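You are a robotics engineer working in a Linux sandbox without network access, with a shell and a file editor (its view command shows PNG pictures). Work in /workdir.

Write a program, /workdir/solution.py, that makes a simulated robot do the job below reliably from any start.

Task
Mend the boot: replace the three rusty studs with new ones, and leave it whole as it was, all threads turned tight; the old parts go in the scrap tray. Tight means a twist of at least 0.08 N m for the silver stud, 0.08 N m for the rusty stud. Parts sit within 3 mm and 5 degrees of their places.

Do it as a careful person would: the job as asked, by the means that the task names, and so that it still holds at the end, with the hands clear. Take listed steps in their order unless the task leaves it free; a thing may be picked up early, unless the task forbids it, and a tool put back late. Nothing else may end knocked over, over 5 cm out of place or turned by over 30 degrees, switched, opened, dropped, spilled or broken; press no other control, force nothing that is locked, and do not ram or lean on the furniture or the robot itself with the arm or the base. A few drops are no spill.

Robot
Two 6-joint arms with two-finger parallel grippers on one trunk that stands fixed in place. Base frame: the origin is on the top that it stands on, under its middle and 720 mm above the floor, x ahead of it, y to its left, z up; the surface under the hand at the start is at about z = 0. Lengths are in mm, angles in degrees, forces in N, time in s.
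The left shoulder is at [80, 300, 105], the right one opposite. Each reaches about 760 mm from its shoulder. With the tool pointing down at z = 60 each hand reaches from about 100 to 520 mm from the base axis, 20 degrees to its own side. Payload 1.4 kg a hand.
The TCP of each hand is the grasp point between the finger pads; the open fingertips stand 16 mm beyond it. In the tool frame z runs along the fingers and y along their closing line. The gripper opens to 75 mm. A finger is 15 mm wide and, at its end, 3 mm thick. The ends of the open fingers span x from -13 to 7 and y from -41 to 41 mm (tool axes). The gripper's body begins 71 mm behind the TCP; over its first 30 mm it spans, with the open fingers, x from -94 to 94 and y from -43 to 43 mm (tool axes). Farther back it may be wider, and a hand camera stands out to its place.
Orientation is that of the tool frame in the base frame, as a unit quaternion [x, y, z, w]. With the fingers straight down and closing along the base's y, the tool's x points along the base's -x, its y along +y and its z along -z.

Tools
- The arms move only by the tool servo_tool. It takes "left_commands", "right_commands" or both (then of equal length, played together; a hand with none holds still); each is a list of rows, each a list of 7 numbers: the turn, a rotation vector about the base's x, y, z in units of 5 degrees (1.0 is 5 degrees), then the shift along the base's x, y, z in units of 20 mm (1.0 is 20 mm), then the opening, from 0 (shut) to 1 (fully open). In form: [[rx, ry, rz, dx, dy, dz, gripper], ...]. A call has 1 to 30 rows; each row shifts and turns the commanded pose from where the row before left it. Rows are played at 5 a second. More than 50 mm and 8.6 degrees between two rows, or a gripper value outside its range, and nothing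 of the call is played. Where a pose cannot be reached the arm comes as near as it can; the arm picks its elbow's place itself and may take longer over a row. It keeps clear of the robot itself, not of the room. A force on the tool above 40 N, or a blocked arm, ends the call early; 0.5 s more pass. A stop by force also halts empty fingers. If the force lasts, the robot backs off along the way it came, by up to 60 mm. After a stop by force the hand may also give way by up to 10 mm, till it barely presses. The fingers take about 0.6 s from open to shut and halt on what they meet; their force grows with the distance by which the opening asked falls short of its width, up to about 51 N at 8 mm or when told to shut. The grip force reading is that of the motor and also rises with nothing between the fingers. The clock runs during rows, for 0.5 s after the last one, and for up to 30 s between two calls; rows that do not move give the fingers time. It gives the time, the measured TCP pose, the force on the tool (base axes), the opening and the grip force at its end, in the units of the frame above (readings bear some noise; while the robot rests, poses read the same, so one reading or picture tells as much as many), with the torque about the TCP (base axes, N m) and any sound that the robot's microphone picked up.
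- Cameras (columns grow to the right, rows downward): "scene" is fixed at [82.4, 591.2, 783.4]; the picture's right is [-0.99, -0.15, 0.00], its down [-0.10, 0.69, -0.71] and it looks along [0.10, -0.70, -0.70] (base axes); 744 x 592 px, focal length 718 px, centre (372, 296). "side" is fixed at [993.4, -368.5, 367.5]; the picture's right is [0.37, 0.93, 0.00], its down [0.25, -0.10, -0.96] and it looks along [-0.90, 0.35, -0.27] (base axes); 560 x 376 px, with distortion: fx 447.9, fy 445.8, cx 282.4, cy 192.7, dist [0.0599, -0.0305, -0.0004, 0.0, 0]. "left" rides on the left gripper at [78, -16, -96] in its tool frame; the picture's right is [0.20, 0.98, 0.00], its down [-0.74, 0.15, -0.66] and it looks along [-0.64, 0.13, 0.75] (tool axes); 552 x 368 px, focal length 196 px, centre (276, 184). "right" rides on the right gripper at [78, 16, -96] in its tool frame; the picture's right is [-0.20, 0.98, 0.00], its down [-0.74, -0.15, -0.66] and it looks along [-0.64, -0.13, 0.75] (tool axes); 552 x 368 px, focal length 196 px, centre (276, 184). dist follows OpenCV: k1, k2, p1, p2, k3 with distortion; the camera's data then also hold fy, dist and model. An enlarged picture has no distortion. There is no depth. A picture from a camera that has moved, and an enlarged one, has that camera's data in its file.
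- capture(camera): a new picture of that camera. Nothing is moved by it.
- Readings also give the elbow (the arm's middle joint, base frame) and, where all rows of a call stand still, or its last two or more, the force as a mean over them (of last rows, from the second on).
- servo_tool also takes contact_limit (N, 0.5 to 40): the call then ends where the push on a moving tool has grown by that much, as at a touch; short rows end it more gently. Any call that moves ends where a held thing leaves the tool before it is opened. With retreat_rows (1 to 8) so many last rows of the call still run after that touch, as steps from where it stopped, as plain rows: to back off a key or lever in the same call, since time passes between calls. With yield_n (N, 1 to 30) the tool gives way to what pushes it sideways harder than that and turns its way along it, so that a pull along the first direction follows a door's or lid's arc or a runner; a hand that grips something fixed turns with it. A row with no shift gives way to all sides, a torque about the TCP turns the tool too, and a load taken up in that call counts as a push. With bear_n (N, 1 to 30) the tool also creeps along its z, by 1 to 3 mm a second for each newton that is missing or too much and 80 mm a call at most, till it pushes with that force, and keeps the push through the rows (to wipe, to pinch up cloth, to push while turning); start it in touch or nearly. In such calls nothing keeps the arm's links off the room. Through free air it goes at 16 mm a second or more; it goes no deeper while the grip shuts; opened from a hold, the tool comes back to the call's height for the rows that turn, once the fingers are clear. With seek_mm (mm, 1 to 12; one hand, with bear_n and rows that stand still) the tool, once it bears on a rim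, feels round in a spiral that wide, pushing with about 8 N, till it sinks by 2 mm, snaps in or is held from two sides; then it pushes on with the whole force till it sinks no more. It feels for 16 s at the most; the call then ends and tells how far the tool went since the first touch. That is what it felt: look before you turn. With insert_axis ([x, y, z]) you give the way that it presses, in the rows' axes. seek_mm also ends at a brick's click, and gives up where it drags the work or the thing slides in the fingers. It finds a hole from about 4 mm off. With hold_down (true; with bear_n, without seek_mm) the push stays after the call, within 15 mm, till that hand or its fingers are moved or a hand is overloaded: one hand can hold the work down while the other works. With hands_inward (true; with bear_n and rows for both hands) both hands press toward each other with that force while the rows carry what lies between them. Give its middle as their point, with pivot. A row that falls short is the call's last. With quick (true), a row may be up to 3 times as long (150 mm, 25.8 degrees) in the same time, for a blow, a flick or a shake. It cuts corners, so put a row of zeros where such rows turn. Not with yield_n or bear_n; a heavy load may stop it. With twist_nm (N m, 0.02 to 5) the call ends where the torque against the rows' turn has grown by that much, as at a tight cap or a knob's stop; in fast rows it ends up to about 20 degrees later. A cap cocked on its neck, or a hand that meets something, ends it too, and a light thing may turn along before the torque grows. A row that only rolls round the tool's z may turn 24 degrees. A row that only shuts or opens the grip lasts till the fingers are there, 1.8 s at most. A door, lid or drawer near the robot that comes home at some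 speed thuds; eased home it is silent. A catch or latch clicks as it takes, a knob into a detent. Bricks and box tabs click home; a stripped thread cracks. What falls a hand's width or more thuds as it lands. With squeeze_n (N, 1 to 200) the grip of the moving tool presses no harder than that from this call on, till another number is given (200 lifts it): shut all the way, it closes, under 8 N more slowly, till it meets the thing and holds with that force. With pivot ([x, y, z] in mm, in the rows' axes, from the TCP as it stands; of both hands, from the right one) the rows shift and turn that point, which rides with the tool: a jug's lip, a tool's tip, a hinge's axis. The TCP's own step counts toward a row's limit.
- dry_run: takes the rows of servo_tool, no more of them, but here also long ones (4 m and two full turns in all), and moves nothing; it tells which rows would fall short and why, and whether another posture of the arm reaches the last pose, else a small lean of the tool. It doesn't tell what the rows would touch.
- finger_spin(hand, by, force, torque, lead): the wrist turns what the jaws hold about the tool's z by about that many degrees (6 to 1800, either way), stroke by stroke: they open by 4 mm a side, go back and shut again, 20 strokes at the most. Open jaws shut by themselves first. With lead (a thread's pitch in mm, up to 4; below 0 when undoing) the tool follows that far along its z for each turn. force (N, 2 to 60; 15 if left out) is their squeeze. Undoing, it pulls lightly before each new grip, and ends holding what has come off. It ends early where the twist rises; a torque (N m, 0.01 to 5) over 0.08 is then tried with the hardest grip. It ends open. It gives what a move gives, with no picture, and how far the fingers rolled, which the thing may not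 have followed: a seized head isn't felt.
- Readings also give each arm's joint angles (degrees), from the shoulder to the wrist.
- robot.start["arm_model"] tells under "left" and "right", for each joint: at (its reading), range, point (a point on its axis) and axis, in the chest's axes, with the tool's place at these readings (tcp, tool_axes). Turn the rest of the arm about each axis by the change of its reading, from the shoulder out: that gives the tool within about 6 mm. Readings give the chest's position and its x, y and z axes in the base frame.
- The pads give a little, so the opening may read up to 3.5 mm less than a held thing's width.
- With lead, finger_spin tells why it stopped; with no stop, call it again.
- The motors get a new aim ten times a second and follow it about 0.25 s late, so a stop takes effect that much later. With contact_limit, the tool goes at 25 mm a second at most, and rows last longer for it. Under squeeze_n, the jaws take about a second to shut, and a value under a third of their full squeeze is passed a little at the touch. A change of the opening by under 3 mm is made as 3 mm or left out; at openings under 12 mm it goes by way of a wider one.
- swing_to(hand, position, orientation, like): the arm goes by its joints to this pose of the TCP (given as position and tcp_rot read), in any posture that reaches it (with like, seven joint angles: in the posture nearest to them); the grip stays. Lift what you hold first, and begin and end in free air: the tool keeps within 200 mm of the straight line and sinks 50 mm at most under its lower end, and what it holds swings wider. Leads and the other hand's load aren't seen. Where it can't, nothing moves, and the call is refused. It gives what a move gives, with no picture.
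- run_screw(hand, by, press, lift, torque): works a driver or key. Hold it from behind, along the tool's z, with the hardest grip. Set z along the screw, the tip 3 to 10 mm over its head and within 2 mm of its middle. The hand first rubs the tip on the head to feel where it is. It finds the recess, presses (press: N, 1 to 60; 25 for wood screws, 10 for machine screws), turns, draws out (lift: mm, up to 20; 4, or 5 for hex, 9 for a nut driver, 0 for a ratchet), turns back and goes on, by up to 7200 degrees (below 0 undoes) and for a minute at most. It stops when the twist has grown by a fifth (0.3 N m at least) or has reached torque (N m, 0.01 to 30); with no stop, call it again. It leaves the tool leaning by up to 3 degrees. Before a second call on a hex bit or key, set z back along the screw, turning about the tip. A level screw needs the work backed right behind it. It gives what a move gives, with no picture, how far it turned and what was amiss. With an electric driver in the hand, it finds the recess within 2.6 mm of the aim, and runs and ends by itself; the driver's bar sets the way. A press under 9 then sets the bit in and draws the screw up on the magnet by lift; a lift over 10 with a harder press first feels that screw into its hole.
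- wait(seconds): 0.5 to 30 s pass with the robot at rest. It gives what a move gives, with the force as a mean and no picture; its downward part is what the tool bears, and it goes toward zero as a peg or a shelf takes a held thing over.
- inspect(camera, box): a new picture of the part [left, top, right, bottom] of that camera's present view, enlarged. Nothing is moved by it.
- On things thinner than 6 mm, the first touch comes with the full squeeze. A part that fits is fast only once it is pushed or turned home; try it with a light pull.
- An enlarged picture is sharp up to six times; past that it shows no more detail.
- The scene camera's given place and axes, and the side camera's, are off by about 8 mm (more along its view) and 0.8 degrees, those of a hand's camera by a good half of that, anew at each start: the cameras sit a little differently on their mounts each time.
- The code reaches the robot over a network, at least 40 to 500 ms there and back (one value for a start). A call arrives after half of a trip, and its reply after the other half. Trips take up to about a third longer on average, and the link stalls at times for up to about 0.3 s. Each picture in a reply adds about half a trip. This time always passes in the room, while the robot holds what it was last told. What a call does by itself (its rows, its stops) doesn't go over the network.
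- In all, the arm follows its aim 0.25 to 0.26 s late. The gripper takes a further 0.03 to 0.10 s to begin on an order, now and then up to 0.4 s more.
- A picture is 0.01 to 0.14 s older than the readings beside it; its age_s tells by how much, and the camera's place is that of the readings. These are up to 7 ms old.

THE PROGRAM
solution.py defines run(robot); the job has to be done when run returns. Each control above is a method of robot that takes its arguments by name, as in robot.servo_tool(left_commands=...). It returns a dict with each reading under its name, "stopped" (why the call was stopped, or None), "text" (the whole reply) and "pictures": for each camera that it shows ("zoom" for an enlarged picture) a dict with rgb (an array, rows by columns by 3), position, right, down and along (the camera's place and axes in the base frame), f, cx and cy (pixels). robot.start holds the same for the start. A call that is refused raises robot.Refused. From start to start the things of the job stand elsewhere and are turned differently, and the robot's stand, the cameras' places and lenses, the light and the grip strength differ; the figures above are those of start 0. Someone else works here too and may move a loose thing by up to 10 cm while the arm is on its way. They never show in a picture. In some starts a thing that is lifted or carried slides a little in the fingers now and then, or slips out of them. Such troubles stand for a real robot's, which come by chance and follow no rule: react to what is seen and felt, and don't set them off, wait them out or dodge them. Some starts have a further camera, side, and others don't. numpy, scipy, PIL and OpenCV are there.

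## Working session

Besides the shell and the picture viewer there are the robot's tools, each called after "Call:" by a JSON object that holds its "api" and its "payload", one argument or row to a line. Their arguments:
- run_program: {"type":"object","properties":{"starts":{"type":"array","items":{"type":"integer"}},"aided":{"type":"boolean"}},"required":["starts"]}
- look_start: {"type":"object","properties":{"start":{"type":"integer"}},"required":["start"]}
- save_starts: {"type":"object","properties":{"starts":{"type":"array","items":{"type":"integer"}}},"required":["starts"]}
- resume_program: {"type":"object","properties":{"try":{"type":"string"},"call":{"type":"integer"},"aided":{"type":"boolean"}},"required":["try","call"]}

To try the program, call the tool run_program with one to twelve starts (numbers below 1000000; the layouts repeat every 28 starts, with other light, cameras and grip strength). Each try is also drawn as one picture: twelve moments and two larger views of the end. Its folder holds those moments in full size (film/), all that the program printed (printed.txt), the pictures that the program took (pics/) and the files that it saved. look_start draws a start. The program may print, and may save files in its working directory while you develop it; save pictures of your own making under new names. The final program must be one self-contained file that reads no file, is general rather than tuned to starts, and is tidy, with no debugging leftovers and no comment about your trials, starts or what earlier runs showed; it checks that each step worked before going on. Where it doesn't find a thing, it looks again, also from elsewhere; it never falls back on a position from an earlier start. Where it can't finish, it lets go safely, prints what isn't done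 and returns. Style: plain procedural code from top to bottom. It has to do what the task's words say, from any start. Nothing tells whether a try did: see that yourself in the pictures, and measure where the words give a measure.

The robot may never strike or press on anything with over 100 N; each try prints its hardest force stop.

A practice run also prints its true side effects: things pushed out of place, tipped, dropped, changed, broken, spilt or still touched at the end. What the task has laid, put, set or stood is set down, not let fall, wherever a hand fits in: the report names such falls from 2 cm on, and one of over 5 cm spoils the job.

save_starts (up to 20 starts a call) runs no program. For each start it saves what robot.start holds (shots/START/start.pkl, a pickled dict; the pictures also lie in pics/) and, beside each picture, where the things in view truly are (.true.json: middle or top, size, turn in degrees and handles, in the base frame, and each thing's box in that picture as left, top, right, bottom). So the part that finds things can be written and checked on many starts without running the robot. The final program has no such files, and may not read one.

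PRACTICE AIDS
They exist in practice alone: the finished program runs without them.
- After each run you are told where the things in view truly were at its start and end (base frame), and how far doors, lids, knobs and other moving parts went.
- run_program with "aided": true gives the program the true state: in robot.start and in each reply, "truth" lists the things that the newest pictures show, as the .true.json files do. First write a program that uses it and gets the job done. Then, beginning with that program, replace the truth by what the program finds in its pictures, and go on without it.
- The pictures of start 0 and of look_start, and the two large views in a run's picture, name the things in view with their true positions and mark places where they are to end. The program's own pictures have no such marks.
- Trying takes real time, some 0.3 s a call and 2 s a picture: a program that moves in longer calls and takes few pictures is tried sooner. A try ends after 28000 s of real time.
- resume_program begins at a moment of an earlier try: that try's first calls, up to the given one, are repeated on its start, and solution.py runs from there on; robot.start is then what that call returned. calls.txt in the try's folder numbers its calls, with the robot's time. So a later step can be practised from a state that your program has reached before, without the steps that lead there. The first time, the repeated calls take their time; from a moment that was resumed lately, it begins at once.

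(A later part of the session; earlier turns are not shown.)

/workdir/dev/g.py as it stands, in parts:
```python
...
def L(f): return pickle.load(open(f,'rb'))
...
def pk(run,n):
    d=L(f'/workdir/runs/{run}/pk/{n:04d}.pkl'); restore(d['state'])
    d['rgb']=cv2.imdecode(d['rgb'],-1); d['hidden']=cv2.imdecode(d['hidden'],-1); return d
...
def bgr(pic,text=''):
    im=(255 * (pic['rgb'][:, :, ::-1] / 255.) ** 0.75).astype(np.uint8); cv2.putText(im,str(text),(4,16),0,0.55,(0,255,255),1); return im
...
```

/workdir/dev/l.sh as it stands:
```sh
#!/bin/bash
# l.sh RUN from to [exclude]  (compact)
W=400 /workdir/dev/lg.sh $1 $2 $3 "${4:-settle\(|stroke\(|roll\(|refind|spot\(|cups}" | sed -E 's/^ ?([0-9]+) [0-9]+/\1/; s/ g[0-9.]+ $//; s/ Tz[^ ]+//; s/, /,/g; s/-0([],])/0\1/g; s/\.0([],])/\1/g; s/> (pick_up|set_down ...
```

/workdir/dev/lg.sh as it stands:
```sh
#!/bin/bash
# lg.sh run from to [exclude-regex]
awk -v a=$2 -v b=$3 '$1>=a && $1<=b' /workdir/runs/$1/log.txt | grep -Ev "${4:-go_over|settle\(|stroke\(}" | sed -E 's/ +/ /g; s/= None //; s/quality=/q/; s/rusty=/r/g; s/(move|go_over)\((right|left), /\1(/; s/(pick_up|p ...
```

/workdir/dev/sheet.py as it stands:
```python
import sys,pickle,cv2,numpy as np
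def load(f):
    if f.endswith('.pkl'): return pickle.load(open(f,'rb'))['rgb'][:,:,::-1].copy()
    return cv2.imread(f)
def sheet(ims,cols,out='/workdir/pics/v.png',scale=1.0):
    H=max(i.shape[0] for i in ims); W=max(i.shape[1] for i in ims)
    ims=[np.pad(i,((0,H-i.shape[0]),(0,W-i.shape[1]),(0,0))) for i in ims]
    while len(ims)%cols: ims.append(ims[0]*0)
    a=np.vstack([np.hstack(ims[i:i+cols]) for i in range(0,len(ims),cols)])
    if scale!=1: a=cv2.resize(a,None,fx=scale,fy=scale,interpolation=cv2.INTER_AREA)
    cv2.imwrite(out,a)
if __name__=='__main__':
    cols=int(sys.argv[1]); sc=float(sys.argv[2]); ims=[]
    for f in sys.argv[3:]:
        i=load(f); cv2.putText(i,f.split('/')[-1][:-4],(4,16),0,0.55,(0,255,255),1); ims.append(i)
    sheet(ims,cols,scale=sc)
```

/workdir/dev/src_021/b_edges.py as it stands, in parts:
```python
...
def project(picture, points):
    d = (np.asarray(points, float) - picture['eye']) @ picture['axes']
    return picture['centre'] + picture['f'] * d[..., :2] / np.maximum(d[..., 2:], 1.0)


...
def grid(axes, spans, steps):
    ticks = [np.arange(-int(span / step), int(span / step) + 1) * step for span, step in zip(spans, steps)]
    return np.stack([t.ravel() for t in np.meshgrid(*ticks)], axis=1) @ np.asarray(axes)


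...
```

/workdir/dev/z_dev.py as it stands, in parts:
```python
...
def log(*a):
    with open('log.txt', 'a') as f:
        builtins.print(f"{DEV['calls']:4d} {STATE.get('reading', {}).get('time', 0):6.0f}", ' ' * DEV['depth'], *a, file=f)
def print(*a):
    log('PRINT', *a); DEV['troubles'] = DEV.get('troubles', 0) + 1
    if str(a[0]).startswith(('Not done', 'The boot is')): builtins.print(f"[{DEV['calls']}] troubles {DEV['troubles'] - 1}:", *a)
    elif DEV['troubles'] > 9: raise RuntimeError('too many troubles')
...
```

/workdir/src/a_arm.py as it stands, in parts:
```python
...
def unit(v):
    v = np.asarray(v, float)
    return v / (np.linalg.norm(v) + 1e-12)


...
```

```bash
cd /workdir && W=180 dev/l.sh 024_start33 672 698; echo; W=180 dev/l.sh 024_start45 878 896
```

```text
672 < holds_twist = True 
674 move([179.8,38.4,156.9],<y-215 z[-0.09,0.06,-0.99]>) -> r [179.3,37,157.2] <y-215 z[-0.09,0.06,-0.99]> F[0.3,-3.6,-1.7] w31.1
676 seated_stud(right,3,0.00) = {out=0.06 flats=34.29} TRUE silver [184,40,120] yaw-145.0 tilt0 z[108,133] 
676 > put_in(4)
676 > find_loose(False,1)
677 go_over([200,-300,181],<y0 z[0,0,-1]>) -> r [200.7,-300.4,183.7] <y0 z[0.1,0,-0.99]> F[0.6,-0.3,1] w31.1
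679 lying_stud = {p=[86.2,-534.9,9.2] R=<y-110 z[-0.35,-0.94,0]> q0.20 high=0.68 rFalse} TRUE none 
680 lying_stud = {p=[231.1,-621,18.5] R=<y-228 z[-0.37,0.52,0.77]> q0.32 high=8.82 rFalse} TRUE none cpu2
681 lying_stud = {p=[402.5,-56,16.9] R=<y-132 z[-0.46,-0.59,0.66]> q0.34 high=7.60 rFalse} TRUE none cpu2
682 lying_stud = {p=[333.5,-156,16.6] R=<y-253 z[-0.06,0.91,0.41]> q0.36 high=7.01 rFalse} TRUE none 
683 lying_stud = {p=[245.8,-555.7,6.7] R=<y-87 z[0,-0.69,0.73]> q0.38 high=-2.68 rFalse} TRUE none cpu2
684 lying_stud = {p=[313.4,-548.4,9] R=<y-144 z[-0.8,-0.59,-0.07]> q0.38 high=0.25 rFalse} TRUE none 
684 < find_loose = {p=[313.4,-548.4,9] R=<y-144 z[-0.8,-0.59,-0.07]> q0.38 high=0.25 rFalse} 
684 > pick_up
685 go_over([299.1,-534.4,181],<y-44 z[0,0,-1]>) -> r [298,-534.6,181] <y-44 z[0.07,-0.07,-0.99]> F[-4.5,2,-2.2] w31.1
687 lying_stud = {p=[313,-552.1,8.9] R=<y-270 z[0,0.94,-0.34]> q0.28 high=-0.63 rFalse} TRUE none cpu2
687 PRINT put_in: a stud is not where it was seen
687 > put_in(4)
687 > find_loose(False,1)
688 go_over([200,-300,181],<y0 z[0,0,-1]>) -> r [199,-300.5,181.4] <y-1 z[0.09,0,-1]> F[0.8,-0.5,1] w31.1
690 lying_stud = {p=[87.6,-540.6,0.6] R=<y-109 z[-0.32,-0.95,-0.02]> q0.26 high=-7.95 rFalse} TRUE none cpu2
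691 lying_stud = {p=[236.7,-628.7,9.3] R=<y-228 z[-0.38,0.5,0.78]> q0.32 high=-0.45 rFalse} TRUE none cpu2
692 lying_stud = {p=[94.4,-527.8,10.3] R=<y-87 z[0,-0.5,-0.87]> q0.23 high=-3.18 rFalse} TRUE none 
693 lying_stud = {p=[404.3,-51.3,16.3] R=<y-133 z[-0.48,-0.59,0.65]> q0.34 high=6.95 rFalse} TRUE none cpu2
694 lying_stud = {p=[241.4,-551.2,8.6] R=<y-80 z[0.12,-0.63,0.76]> q0.36 high=-1.08 rFalse} TRUE none cpu2
695 lying_stud = {p=[395.6,-476.7,16.3] R=<y-212 z[-0.52,0.38,0.76]> q0.41 high=6.68 rFalse} TRUE none cpu2
695 < find_loose = {p=[395.6,-476.7,16.3] R=<y-212 z[-0.52,0.38,0.76]> q0.41 high=6.68 rFalse} 
695 > pick_up
696 go_over([377.9,-467.4,181],<y-28 z[0,0,-1]>) -> r [379.3,-468.3,180.7] <y-27 z[0.14,-0.07,-0.99]> F[-4.2,1.9,-3.6] w31.1
698 lying_stud = {p=[413.6,-485.7,11.5] R=<y49 z[0.21,0.42,-0.88]> q0.30 high=-2.07 rFalse} TRUE none cpu2
698 PRINT put_in: a stud is not where it was seen
698 > put_in(4)
698 > find_loose(False,1)

879 seated_stud(right,3,0.00) = {out=0.16 flats=54.11} TRUE silver [161,-46,120] yaw-125.0 tilt0 z[108,133] 
879 > put_in(4)
879 > find_loose(False,1)
880 go_over([200,-300,181],<y0 z[0,0,-1]>) -> r [202.2,-297.8,181.4] <y1 z[0.23,0,-0.97]> F[1.1,0.4,0.8] w30.9
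882 lying_stud = {p=[210.2,-266,8.7] R=<y-122 z[-0.52,-0.85,-0.03]> q0.52 high=0.05 rFalse} TRUE silver [200,-263,9] yaw-31.0 tilt90 z[0,17] 
883 lying_stud = {p=[429.5,-106,8.5] R=<y-138 z[-0.54,-0.51,0.67]> q0.31 high=-0.87 rFalse} TRUE none cpu2
884 lying_stud = {p=[298.3,-610.8,8.2] R=<y-94 z[-0.04,-0.62,0.78]> q0.51 high=-1.55 rFalse} TRUE none 
884 < find_loose = {p=[298.3,-610.8,8.2] R=<y-94 z[-0.04,-0.62,0.78]> q0.51 high=-1.55 rFalse} 
884 > pick_up
885 go_over([286.1,-594.9,181],<y-53 z[0,0,-1]>) -> r [285,-594.2,182.7] <y-53 z[0.11,-0.15,-0.98]> F[-1.8,3.1,-1.9] w30.9
887 lying_stud = {p=[275.6,-617.4,9.3] R=<y-91 z[-0.02,-0.93,0.37]> q0.27 high=-0.27 rFalse} TRUE none cpu2
887 PRINT put_in: a stud is not where it was seen
887 > put_in(4)
887 > find_loose(False,1)
888 go_over([200,-300,181],<y0 z[0,0,-1]>) -> r [202.3,-299.8,182.9] <y0 z[0.24,0.01,-0.97]> F[-0.6,0.1,0.7] w30.9
890 lying_stud = {p=[210.5,-264.8,9.6] R=<y-121 z[-0.52,-0.86,-0.04]> q0.52 high=0.95 rFalse} TRUE silver [200,-263,9] yaw-31.0 tilt90 z[0,17] 
891 lying_stud = {p=[429.3,-103.5,9] R=<y-137 z[-0.52,-0.52,0.67]> q0.32 high=-0.28 rFalse} TRUE none cpu2
892 lying_stud = {p=[307.2,-611.5,7.1] R=<y-92 z[-0.04,-0.62,0.78]> q0.50 high=-2.70 rFalse} TRUE none 
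893 lying_stud = {p=[256.8,-594.3,18.7] R=<y-91 z[-0.03,-0.62,0.78]> q0.41 high=8.92 rFalse} TRUE none cpu2
893 < find_loose = {p=[256.8,-594.3,18.7] R=<y-91 z[-0.03,-0.62,0.78]> q0.41 high=8.92 rFalse} 
893 > pick_up
894 go_over([245.7,-577.7,181],<y-56 z[0,0,-1]>) -> r [245.9,-575.2,181.7] <y-57 z[0.08,-0.11,-0.99]> F[-1,1.9,-1.5] w30.9
896 lying_stud = {p=[263.5,-614.5,17] R=<y-81 z[-0.05,-0.93,0.37]> q0.27 high=7.46 rFalse} TRUE none cpu2
896 PRINT put_in: a stud is not where it was seen
896 > put_in(4)
896 > find_loose(False,1)
```

```bash
cd /workdir/dev && cat > t46.py <<'EOF'
from g import *
import re
rows=[]
for f in sorted(glob.glob('/workdir/runs/02[14]_start*/log.txt')):
    run=f.split('/')[-2]
    for l in open(f):
        m=re.match(r'\s*(\d+)\s+\d+\s+lying_stud\(.*= \{p=\[(.*?)\] R=<y(-?\d+) z\[(.*?)\]> quality=([\d.]+) high=(-?[\d.]+) rusty=(\w+)\} TRUE (\w+)',l)
        if m: rows.append(dict(run=run,n=int(m[1]),p=np.array(eval(m[2])),z=np.array(eval(m[4])),q=float(m[5]),high=float(m[6]),rusty=m[7]=='True',true=m[8]))
for r in rows:
    d=L(f"/workdir/runs/{r['run']}/pk/{r['n']:04d}.pkl"); v=d['eye']-r['p']; r['dist']=np.linalg.norm(v); r['cos']=unit(v)@r['z']
pickle.dump(rows,open('lying.pkl','wb'))
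import matplotlib; matplotlib.use('Agg'); import matplotlib.pyplot as plt
fig,ax=plt.subplots(1,2,figsize=(13,5))
for t,c in (('none','r'),('silver','b'),('rusty','orange')):
    R=[r for r in rows if r['true']==t]
    ax[0].scatter([r['cos'] for r in R],[r['q'] for r in R],c=c,s=8); ax[1].scatter([r['dist'] for r in R],[r['q'] for r in R],c=c,s=8)
ax[0].grid();ax[1].grid();plt.tight_layout();plt.savefig('/workdir/pics/v.png',dpi=80)
EOF
python3 t46.py
```

```text
Traceback (most recent call last):
  File "/workdir/dev/t46.py", line 12, in <module>
    import matplotlib; matplotlib.use('Agg'); import matplotlib.pyplot as plt
    ^^^^^^^^^^^^^^^^^
ModuleNotFoundError: No module named 'matplotlib'
```

View /workdir/pics/v.png

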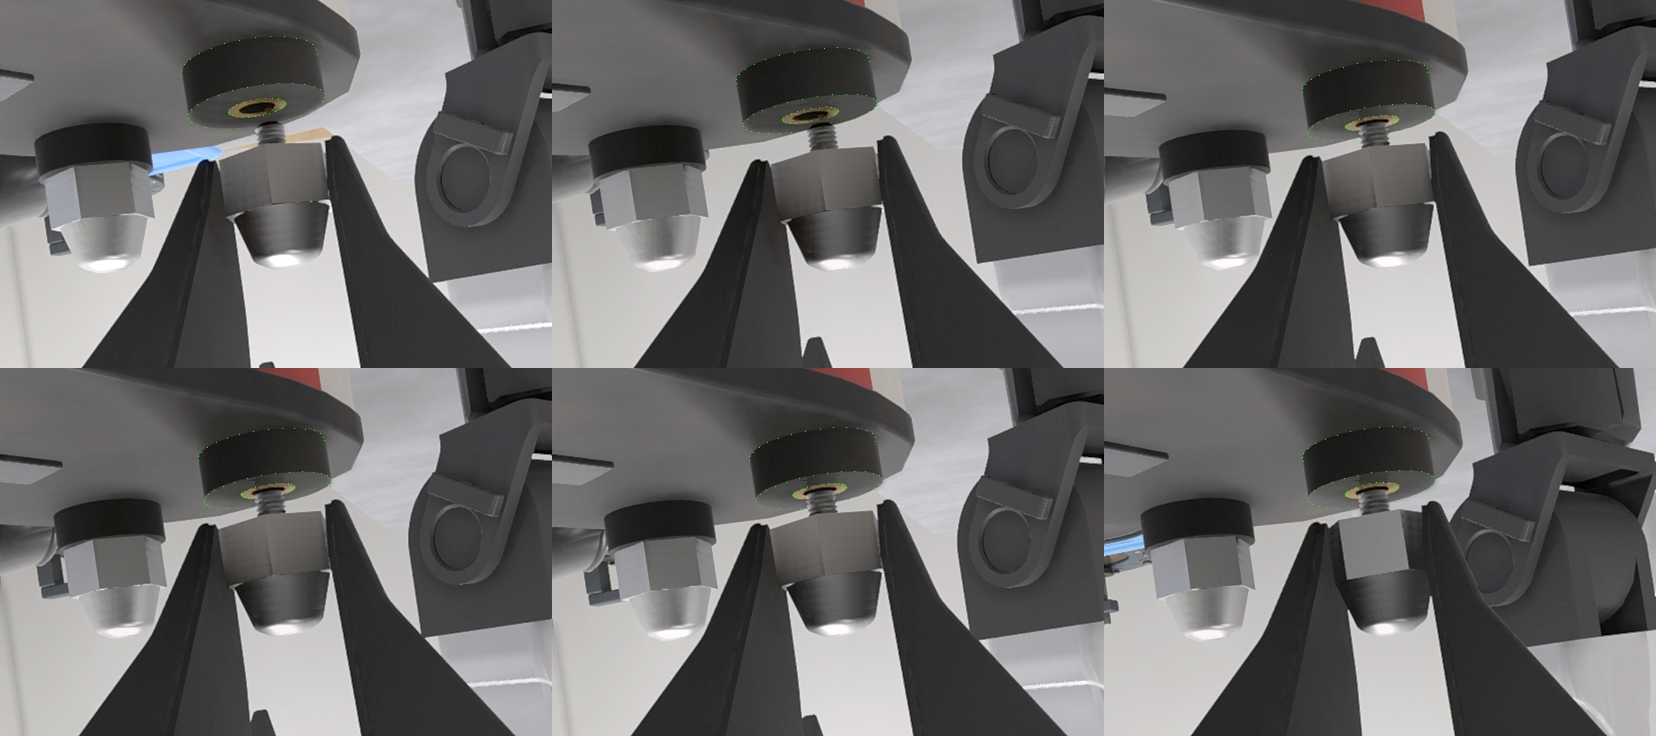

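```bash
cd /workdir/dev && cat > t47.py <<'EOF'
from g import *
rows=L('lying.pkl')
bins=[0,.28,.32,.36,.4,.44,.48,.52,.56,.6,1]
print(bins)
for lo,hi in ((0,200),(200,300),(300,380),(380,600)):
    for t in ('none','silver','rusty'):
        R=[r for r in rows if r['true']==t and lo<=r['dist']<hi]
        print(lo,hi,t,np.histogram([r['q'] for r in R],bins)[0])
F=[r for r in rows if r['true']=='none' and r['q']>.38]
print([(round(r['cos'],1),int(r['dist'])) for r in F])
ims=[]
G=[r for r in rows if r['true']=='silver' and r['q']<.42]
import random; random.seed(1); random.shuffle(F); random.shuffle(G)
for r in F[:12]+G[:12]:
    pic=pk(r['run'],r['n']); u=project(pic,r['p']).astype(int); im=cv2.copyMakeBorder(bgr(pic),100,100,100,100,0)[u[1]:u[1]+200,u[0]:u[0]+200].copy()
    cv2.putText(im,f"{r['run'][2]}s{r['run'][9:]} {r['n']} q{r['q']}",(2,14),0,.5,(0,255,255),1); ims.append(im)
sheet(ims,6,scale=1.2)
EOF
python3 t47.py
```

```text
[0, 0.28, 0.32, 0.36, 0.4, 0.44, 0.48, 0.52, 0.56, 0.6, 1]
0 200 none [4 4 2 1 0 0 0 0 0 0]
0 200 silver [ 0  1  0  3  7  9 30 44 39 84]
0 200 rusty [ 0  0  0  0  0  0  1  0  0 11]
200 300 none [20 29  3  3  0  0  0  0  0  0]
200 300 silver [ 6  5  0  3  6 15 50 63 29 10]
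200 300 rusty [ 1  0  1  0  0  0  0  3  6 37]
300 380 none [79 15 30  9  0  0  0  0  0  0]
300 380 silver [ 2  5  4 10  6  1  3 10  3 21]
300 380 rusty [ 0  0  0  0  1  0  4 10  2  9]
380 600 none [44 73 94 41 12 11 11  2  0  0]
380 600 silver [0 0 0 1 0 1 0 2 1 8]
380 600 rusty [0 0 0 0 0 0 0 0 0 5]
[(np.float64(0.7), 430), (np.float64(-0.0), 418), (np.float64(-0.9), 461), (np.float64(-0.0), 413), (np.float64(-0.0), 451), (np.float64(-1.0), 314), (np.float64(-0.0), 439), (np.float64(-0.0), 447), (np.float64(-0.0), 445), (np.float64(-0.0), 441), (np.float64(0.0), 416), (np.float64(-0.0), 423), (np.float64(-0.0), 413), (np.float64(0.0), 427), (np.float64(0.0), 382), (np.float64(1.0), 431), (np.float64(1.0), 435), (np.float64(-0.0), 424), (np.float64(0.7), 432), (np.float64(-0.0), 423), (np.float64(-0.0), 457), (np.float64(-0.0), 449), (np.float64(-0.0), 456), (np.float64(-0.0), 447), (np.float64(-0.0), 449), (np.float64(-0.0), 444), (np.float64(-0.0), 445), (np.float64(-0.0), 447), (np.float64(-0.0), 449), (np.float64(-0.0), 453), (np.float64(-0.0), 414), (np.float64(-0.0), 453), (np.float64(-0.0), 414), (np.float64(0.0), 435), (np.float64(-0.0), 451), (np.float64(-0.0), 414), (np.float64(-0.0), 450), (np.float64(-0.0), 455), (np.float64(-0.0), 414), (np.float64(-0.0), 414), (np.float64(-0.0), 452), (np.float64(0.0), 436), (np.float64(-0.0), 450), (np.float64(-0.0), 406), (np.float64(-0.0), 406)]
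```

View /workdir/pics/v.png

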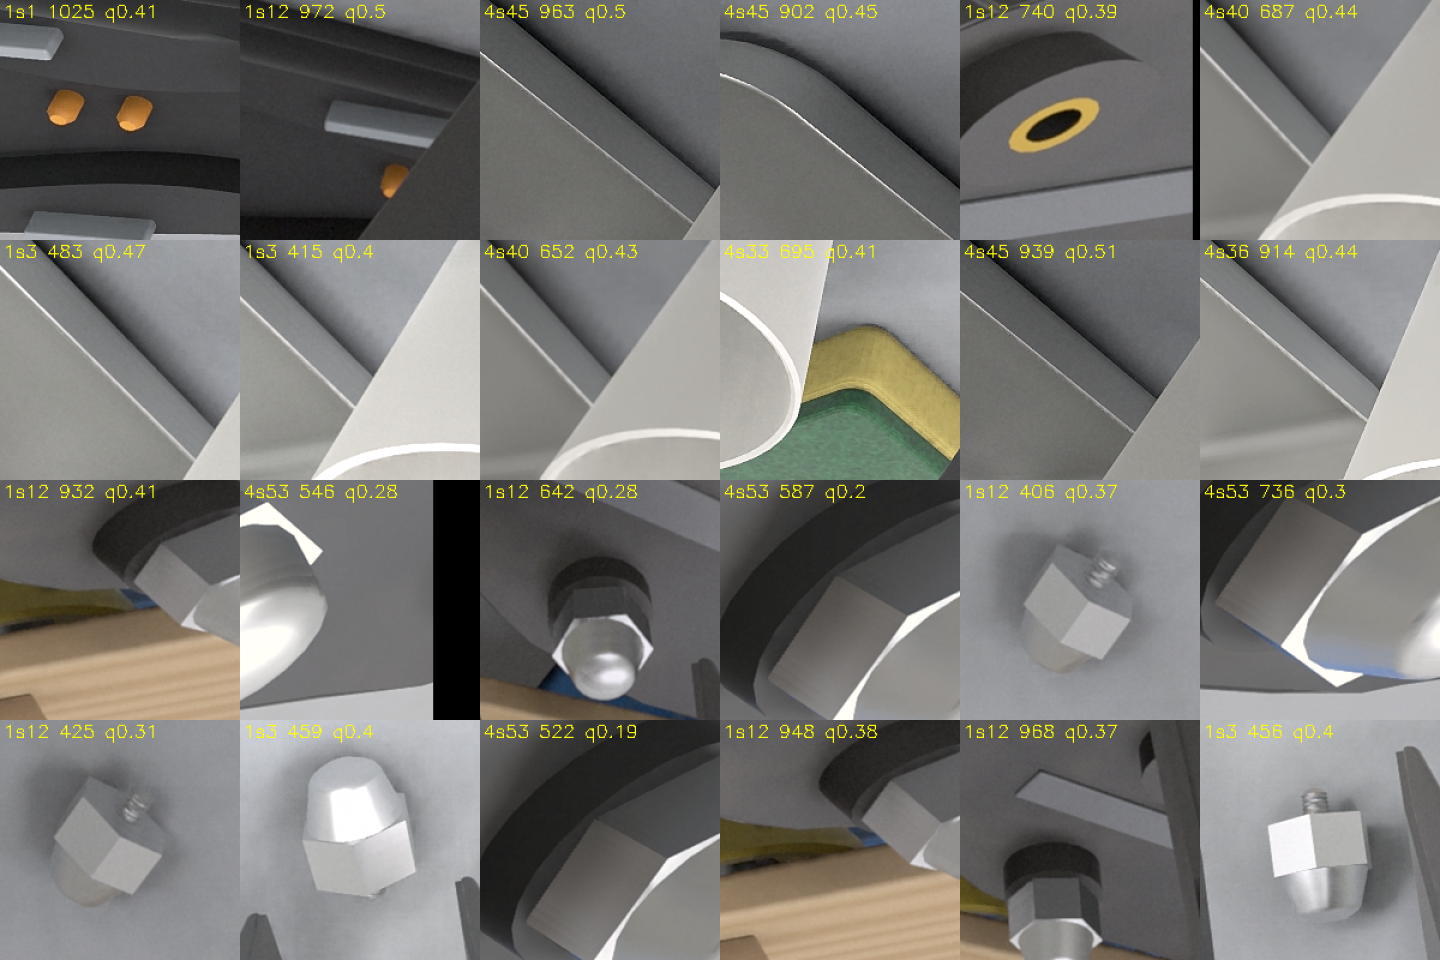

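```bash
cd /workdir; wc -l src/*.py; cat src/a_arm.py
```

```text
  265 src/a_arm.py
  197 src/b_edges.py
  100 src/c_models.py
  191 src/d_sight.py
  129 src/e_ways.py
  189 src/f_finding.py
  150 src/g_turning.py
  291 src/h_carrying.py
  113 src/i_job.py
 1625 total
import functools

import cv2
import numpy as np
from scipy.spatial.transform import Rotation

STATE = {}
ARM = {'left': {'slots': np.arange(12)}, 'right': {'slots': np.arange(12, 24)}}


class Trouble(Exception):
    """A step didn't work and has to be begun again."""


# ---------------------------------------------------------------- geometry

UP = np.array([0.0, 0.0, 1.0])
DOWN = np.diag([-1.0, 1.0, -1.0])


def unit(v):
    v = np.asarray(v, float)
    return v / (np.linalg.norm(v) + 1e-12)


def rot(degrees):
    """Rotation matrix of a rotation vector."""
    return cv2.Rodrigues(np.radians(np.asarray(degrees, float)))[0]


def rotvec(R):
    return Rotation.from_matrix(R).as_rotvec(degrees=True)


def spin(yaw):
    return rot([0, 0, yaw])


def facing(yaw, lean=0.0):
    """Tool axes with the camera looking toward yaw, and the fingers leaning that way from straight down."""
    return spin(yaw) @ rot([0, -lean, 0]) @ DOWN


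def heading(v):
    return float(np.degrees(np.arctan2(v[1], v[0])))


def wrap(angle, period=360):
    return (angle + period / 2) % period - period / 2


def turn_onto(a, b):
    """The least rotation that takes the direction a to b."""
    axis = np.cross(unit(a), unit(b))
    return rot(unit(axis) * np.degrees(np.arctan2(np.linalg.norm(axis), unit(a) @ unit(b))))


# ---------------------------------------------------------------- arms

JOINTS = [0, 1, 3, 4, 5, 6]
PLAY = np.array([0.28, 0.65, 0.6, 0.58, 0.47, 0.4])     # degrees by which friction makes each joint trail its aim


def call(name, **arguments):
    try:
        reply = getattr(STATE['robot'], name)(**arguments)
    except STATE['robot'].Refused as refusal:
        raise Trouble(f'{name} was refused: {refusal}') from None
    if 'time' in reply:
        STATE['reading'] = reply
    return reply


def reading(hand, name):
    return STATE['reading'][f'{hand}_{name}']


def read_pose(hand):
    return np.array(reading(hand, 'position')), Rotation.from_quat(reading(hand, 'tcp_rot')).as_matrix()


def set_up_arm(hand):
    start = STATE['reading']
    model = {key: np.array(value, float) for key, value in start['arm_model'][hand].items()}
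    ARM[hand].update(model=model, chest=np.array(start['chest position']), limits=model['range'][JOINTS] + [1.2, -1.2],
                     aim=read_pose(hand), sag=np.zeros(6), opening=1.0,
                     offsets=np.zeros(6), shift=np.zeros(3), twist=np.eye(3), parked=False)
    ARM[hand]['sighted at'] = joints(hand)


def forward(hand, q):
    """Tool pose and Jacobian (per degree) at the joint angles q."""
    model = ARM[hand]['model']
    R, t, axes, points = np.eye(3), ARM[hand]['chest'], np.zeros((6, 3)), np.zeros((6, 3))
    for i, j in enumerate(JOINTS):
        axes[i], points[i] = R @ unit(model['axis'][j]), R @ model['point'][j] + t
        T = rot(axes[i] * (q[i] - model['at'][j]))
        R, t = T @ R, T @ (t - points[i]) + points[i]
    p = R @ model['tcp'] + t
    return p, R @ model['tool_axes'].T, np.vstack([np.radians(np.cross(axes, p - points)).T, axes.T])


def inverse(hand, p, R, q):
    """Joint angles near q for a tool pose; NaN where there are none."""
    q = np.array(q, float)
    for _ in range(30):
        p_now, R_now, J = forward(hand, q)
        error = np.r_[p - p_now, rotvec(R @ R_now.T)]
        if np.abs(error).max() < 0.01:
            return q
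        step = np.linalg.solve(J.T @ J + 1e-4 * np.eye(6), J.T @ error)
        q += step * min(1.0, 25 / np.abs(step).max())
    return np.full(6, np.nan)


def joints(hand):
    q = np.array(reading(hand, 'joint angles'))[JOINTS]
    fine = inverse(hand, *read_pose(hand), q)
    return fine if np.abs(fine - q).max() < 1 else q


def tool(hand, q=None):
    """Where the tool is believed to be truly: the readings with the corrections found by sight."""
    arm = ARM[hand]
    p, R, _ = forward(hand, (joints(hand) if q is None else q) + arm['offsets'])
    return p + arm['shift'], arm['twist'] @ R


def solve(hand, p, R, near=None):
    """Joint readings at which the tool truly has this pose."""
    arm = ARM[hand]
    if near is None:
        turn = bearing(hand, p + R @ [-44, 0, -170])
        pitch, swing, roll = Rotation.from_matrix(spin(-turn) @ R @ DOWN).as_euler('YXZ', degrees=True)
        mirror = arm['model']['axis'][0][2]
        near = [mirror * turn, 10, 105, 65 + pitch, 90 - mirror * swing, -mirror * roll]
    return inverse(hand, p - arm['shift'], arm['twist'].T @ R, np.array(near) + arm['offsets']) - arm['offsets']


def leaning(hand, p, R, near=None):
    """Joint readings for a pose, with the tool leaning outward by as little as the wrist needs."""
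    limits, lean = ARM[hand]['limits'], 0.0
    while lean < 70:
        q = solve(hand, p, rot(spin(bearing(hand, p)) @ [0, -lean, 0]) @ R, near)
        excess = 10.0 if np.isnan(q).any() else q[3] - limits[3, 1] + 0.9
        if excess < 0:
            return np.clip(q, limits[:, 0] + 0.5, limits[:, 1] - 0.5)
        lean += 0.5 * excess + 0.1
    raise Trouble('a place is out of reach')


def leeway(hand, q):
    """Degrees left to the nearest joint limit."""
    limits = ARM[hand]['limits']
    return -180.0 if np.isnan(q).any() else min((q - limits[:, 0]).min(), (limits[:, 1] - q).min())


def bearing(hand, p):
    return heading(p - ARM[hand]['model']['point'][0])


def send(hand, aims, rest=0, **options):
    """Plays the poses in aims as rows. Tells whether the twist that was watched for ended them."""
    arm = ARM[hand]
    aims = list(aims) + [aims[-1]] * rest
    for first in range(0, len(aims), 30):
        rows = []
        for p, R in aims[first:first + 30]:
            row = np.r_[rotvec(R @ arm['aim'][1].T) / 5, (p - arm['aim'][0]) / 20, arm['opening']]
            rows.append(np.round(row, 5).tolist())
            arm['aim'] = p, R
        reply = call('servo_tool', **{f'{hand}_commands': rows}, **options)
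        if reply['stopped'] or 'now the measured' in reply['text']:
            arm['aim'] = read_pose(hand)
        elif 'out of reach' in reply['text']:
            arm['aim'] = read_pose(hand)
            call('swing_to', hand=hand, position=reading(hand, 'position'), orientation=reading(hand, 'tcp_rot'), like=reading(hand, 'joint angles'))
            raise Trouble(f'the {hand} hand could not go where it was sent')
        if reply['stopped']:
            if 'twist_nm' in options and 'torque grew' in reply['stopped']:
                return True
            raise Trouble(reply['stopped'])
    return False


def follow(hand, path, speed=30.0, rate=7.5, free=True, share=0.9, **options):
    """Takes the joints along a path, each led by its play so that friction doesn't bend the way."""
    arm, start = ARM[hand], joints(hand)
    limits = arm['limits']
    aims, before, lead = [arm['aim']], start, np.zeros(6)
    if rate > 8:
        options['quick'] = True
    for q in path:
        lead = np.where(np.abs(q - before) > 0.04, share * PLAY * np.sign(q - before), 0.7 * lead)
        p, R, _ = forward(hand, np.clip(q + lead + arm['sag'], *limits.T))
        p0, R0 = aims[-1]
        turn = rotvec(R @ R0.T)
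        parts = int(max(np.linalg.norm(p - p0) / (speed + 12), np.linalg.norm(turn) / (rate + 3 if rate > 8 else 8.5))) + 1
        aims += [(p0 + (p - p0) * i / parts, rot(turn * i / parts) @ R0) for i in range(1, parts + 1)]
        before = q
    stopped = send(hand, aims[1:], **options)
    if free and not stopped:
        now = joints(hand)
        lag = inverse(hand, *arm['aim'], now) - now
        if not np.isnan(lag).any():
            moved = (np.abs(now - start) > 0.25) & (np.abs(lead) == share * PLAY)
            sag = np.where(moved, 0.6 * arm['sag'] + 0.4 * (lag - lead / share), arm['sag'])
            arm['sag'] = np.clip(np.clip(sag, lag - PLAY, lag + PLAY), -1.2, 1.2)
    return stopped


def line(hand, p, R, speed=30.0, rate=7.0, start=None):
    """Joint path for a straight way to a pose."""
    q = joints(hand) if start is None else start
    p0, R0 = tool(hand, q)
    turn = rotvec(R @ R0.T)
    count = int(max(np.linalg.norm(p - p0) / speed, np.linalg.norm(turn) / rate)) + 1
    path = []
    for i in range(1, count + 1):
        q = leaning(hand, p0 + (p - p0) * i / count, rot(turn * i / count) @ R0, q)
        path.append(q)
    return path


def move(hand, p, R, speed=30.0, rate=7.0, **options):
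    follow(hand, line(hand, p, R, speed, rate), speed, rate, **options)


def between(hand, start, goal):
    """Joint path on which all joints move together."""
    poses = [forward(hand, start + (goal - start) * t) for t in np.linspace(0, 1, 21)]
    pace = max(max(np.linalg.norm(b[0] - a[0]) / 30, np.linalg.norm(rotvec(b[1] @ a[1].T)) / 12)
               for a, b in zip(poses, poses[1:]))
    return list(np.linspace(start, goal, int(20 * pace) + 2)[1:])


def settle(hand, p, R, point, within, tries):
    """Brings a point of the tool (tool axes) to p, with the tool about at R, by small steps of as few joints as will do."""
    for _ in range(tries):
        q = joints(hand)
        p_now, R_now = tool(hand, q)
        error = np.r_[p - p_now - R_now @ point, rotvec(R @ R_now.T)]
        if np.linalg.norm(error[:3]) < within and np.linalg.norm(error[3:]) < 2.5:
            return
        J = forward(hand, q)[2]
        J[:3] += np.radians(np.cross(J[3:].T, R_now @ point)).T
        weight = np.array([1, 1, 1, 0.25, 0.25, 0.25])
        used = np.ones(6, bool)
        for _ in range(3):
            A = J * used * weight[:, None]
            step = np.linalg.solve(A.T @ A + 0.01 * np.eye(6), A.T @ (error * weight))
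            used &= np.abs(step) > 0.07
        follow(hand, [q + 0.8 * step * used], share=0.7)


def open_to(hand, width):
    ARM[hand]['opening'] = min(1.0, width / 75)
    send(hand, [ARM[hand]['aim']], rest=1)


def shut(hand, squeeze):
    """Shuts the fingers and returns the width that they reach."""
    ARM[hand]['opening'] = 0.0
    send(hand, [ARM[hand]['aim']], rest=2, squeeze_n=squeeze)
    return reading(hand, 'grip_width')
```

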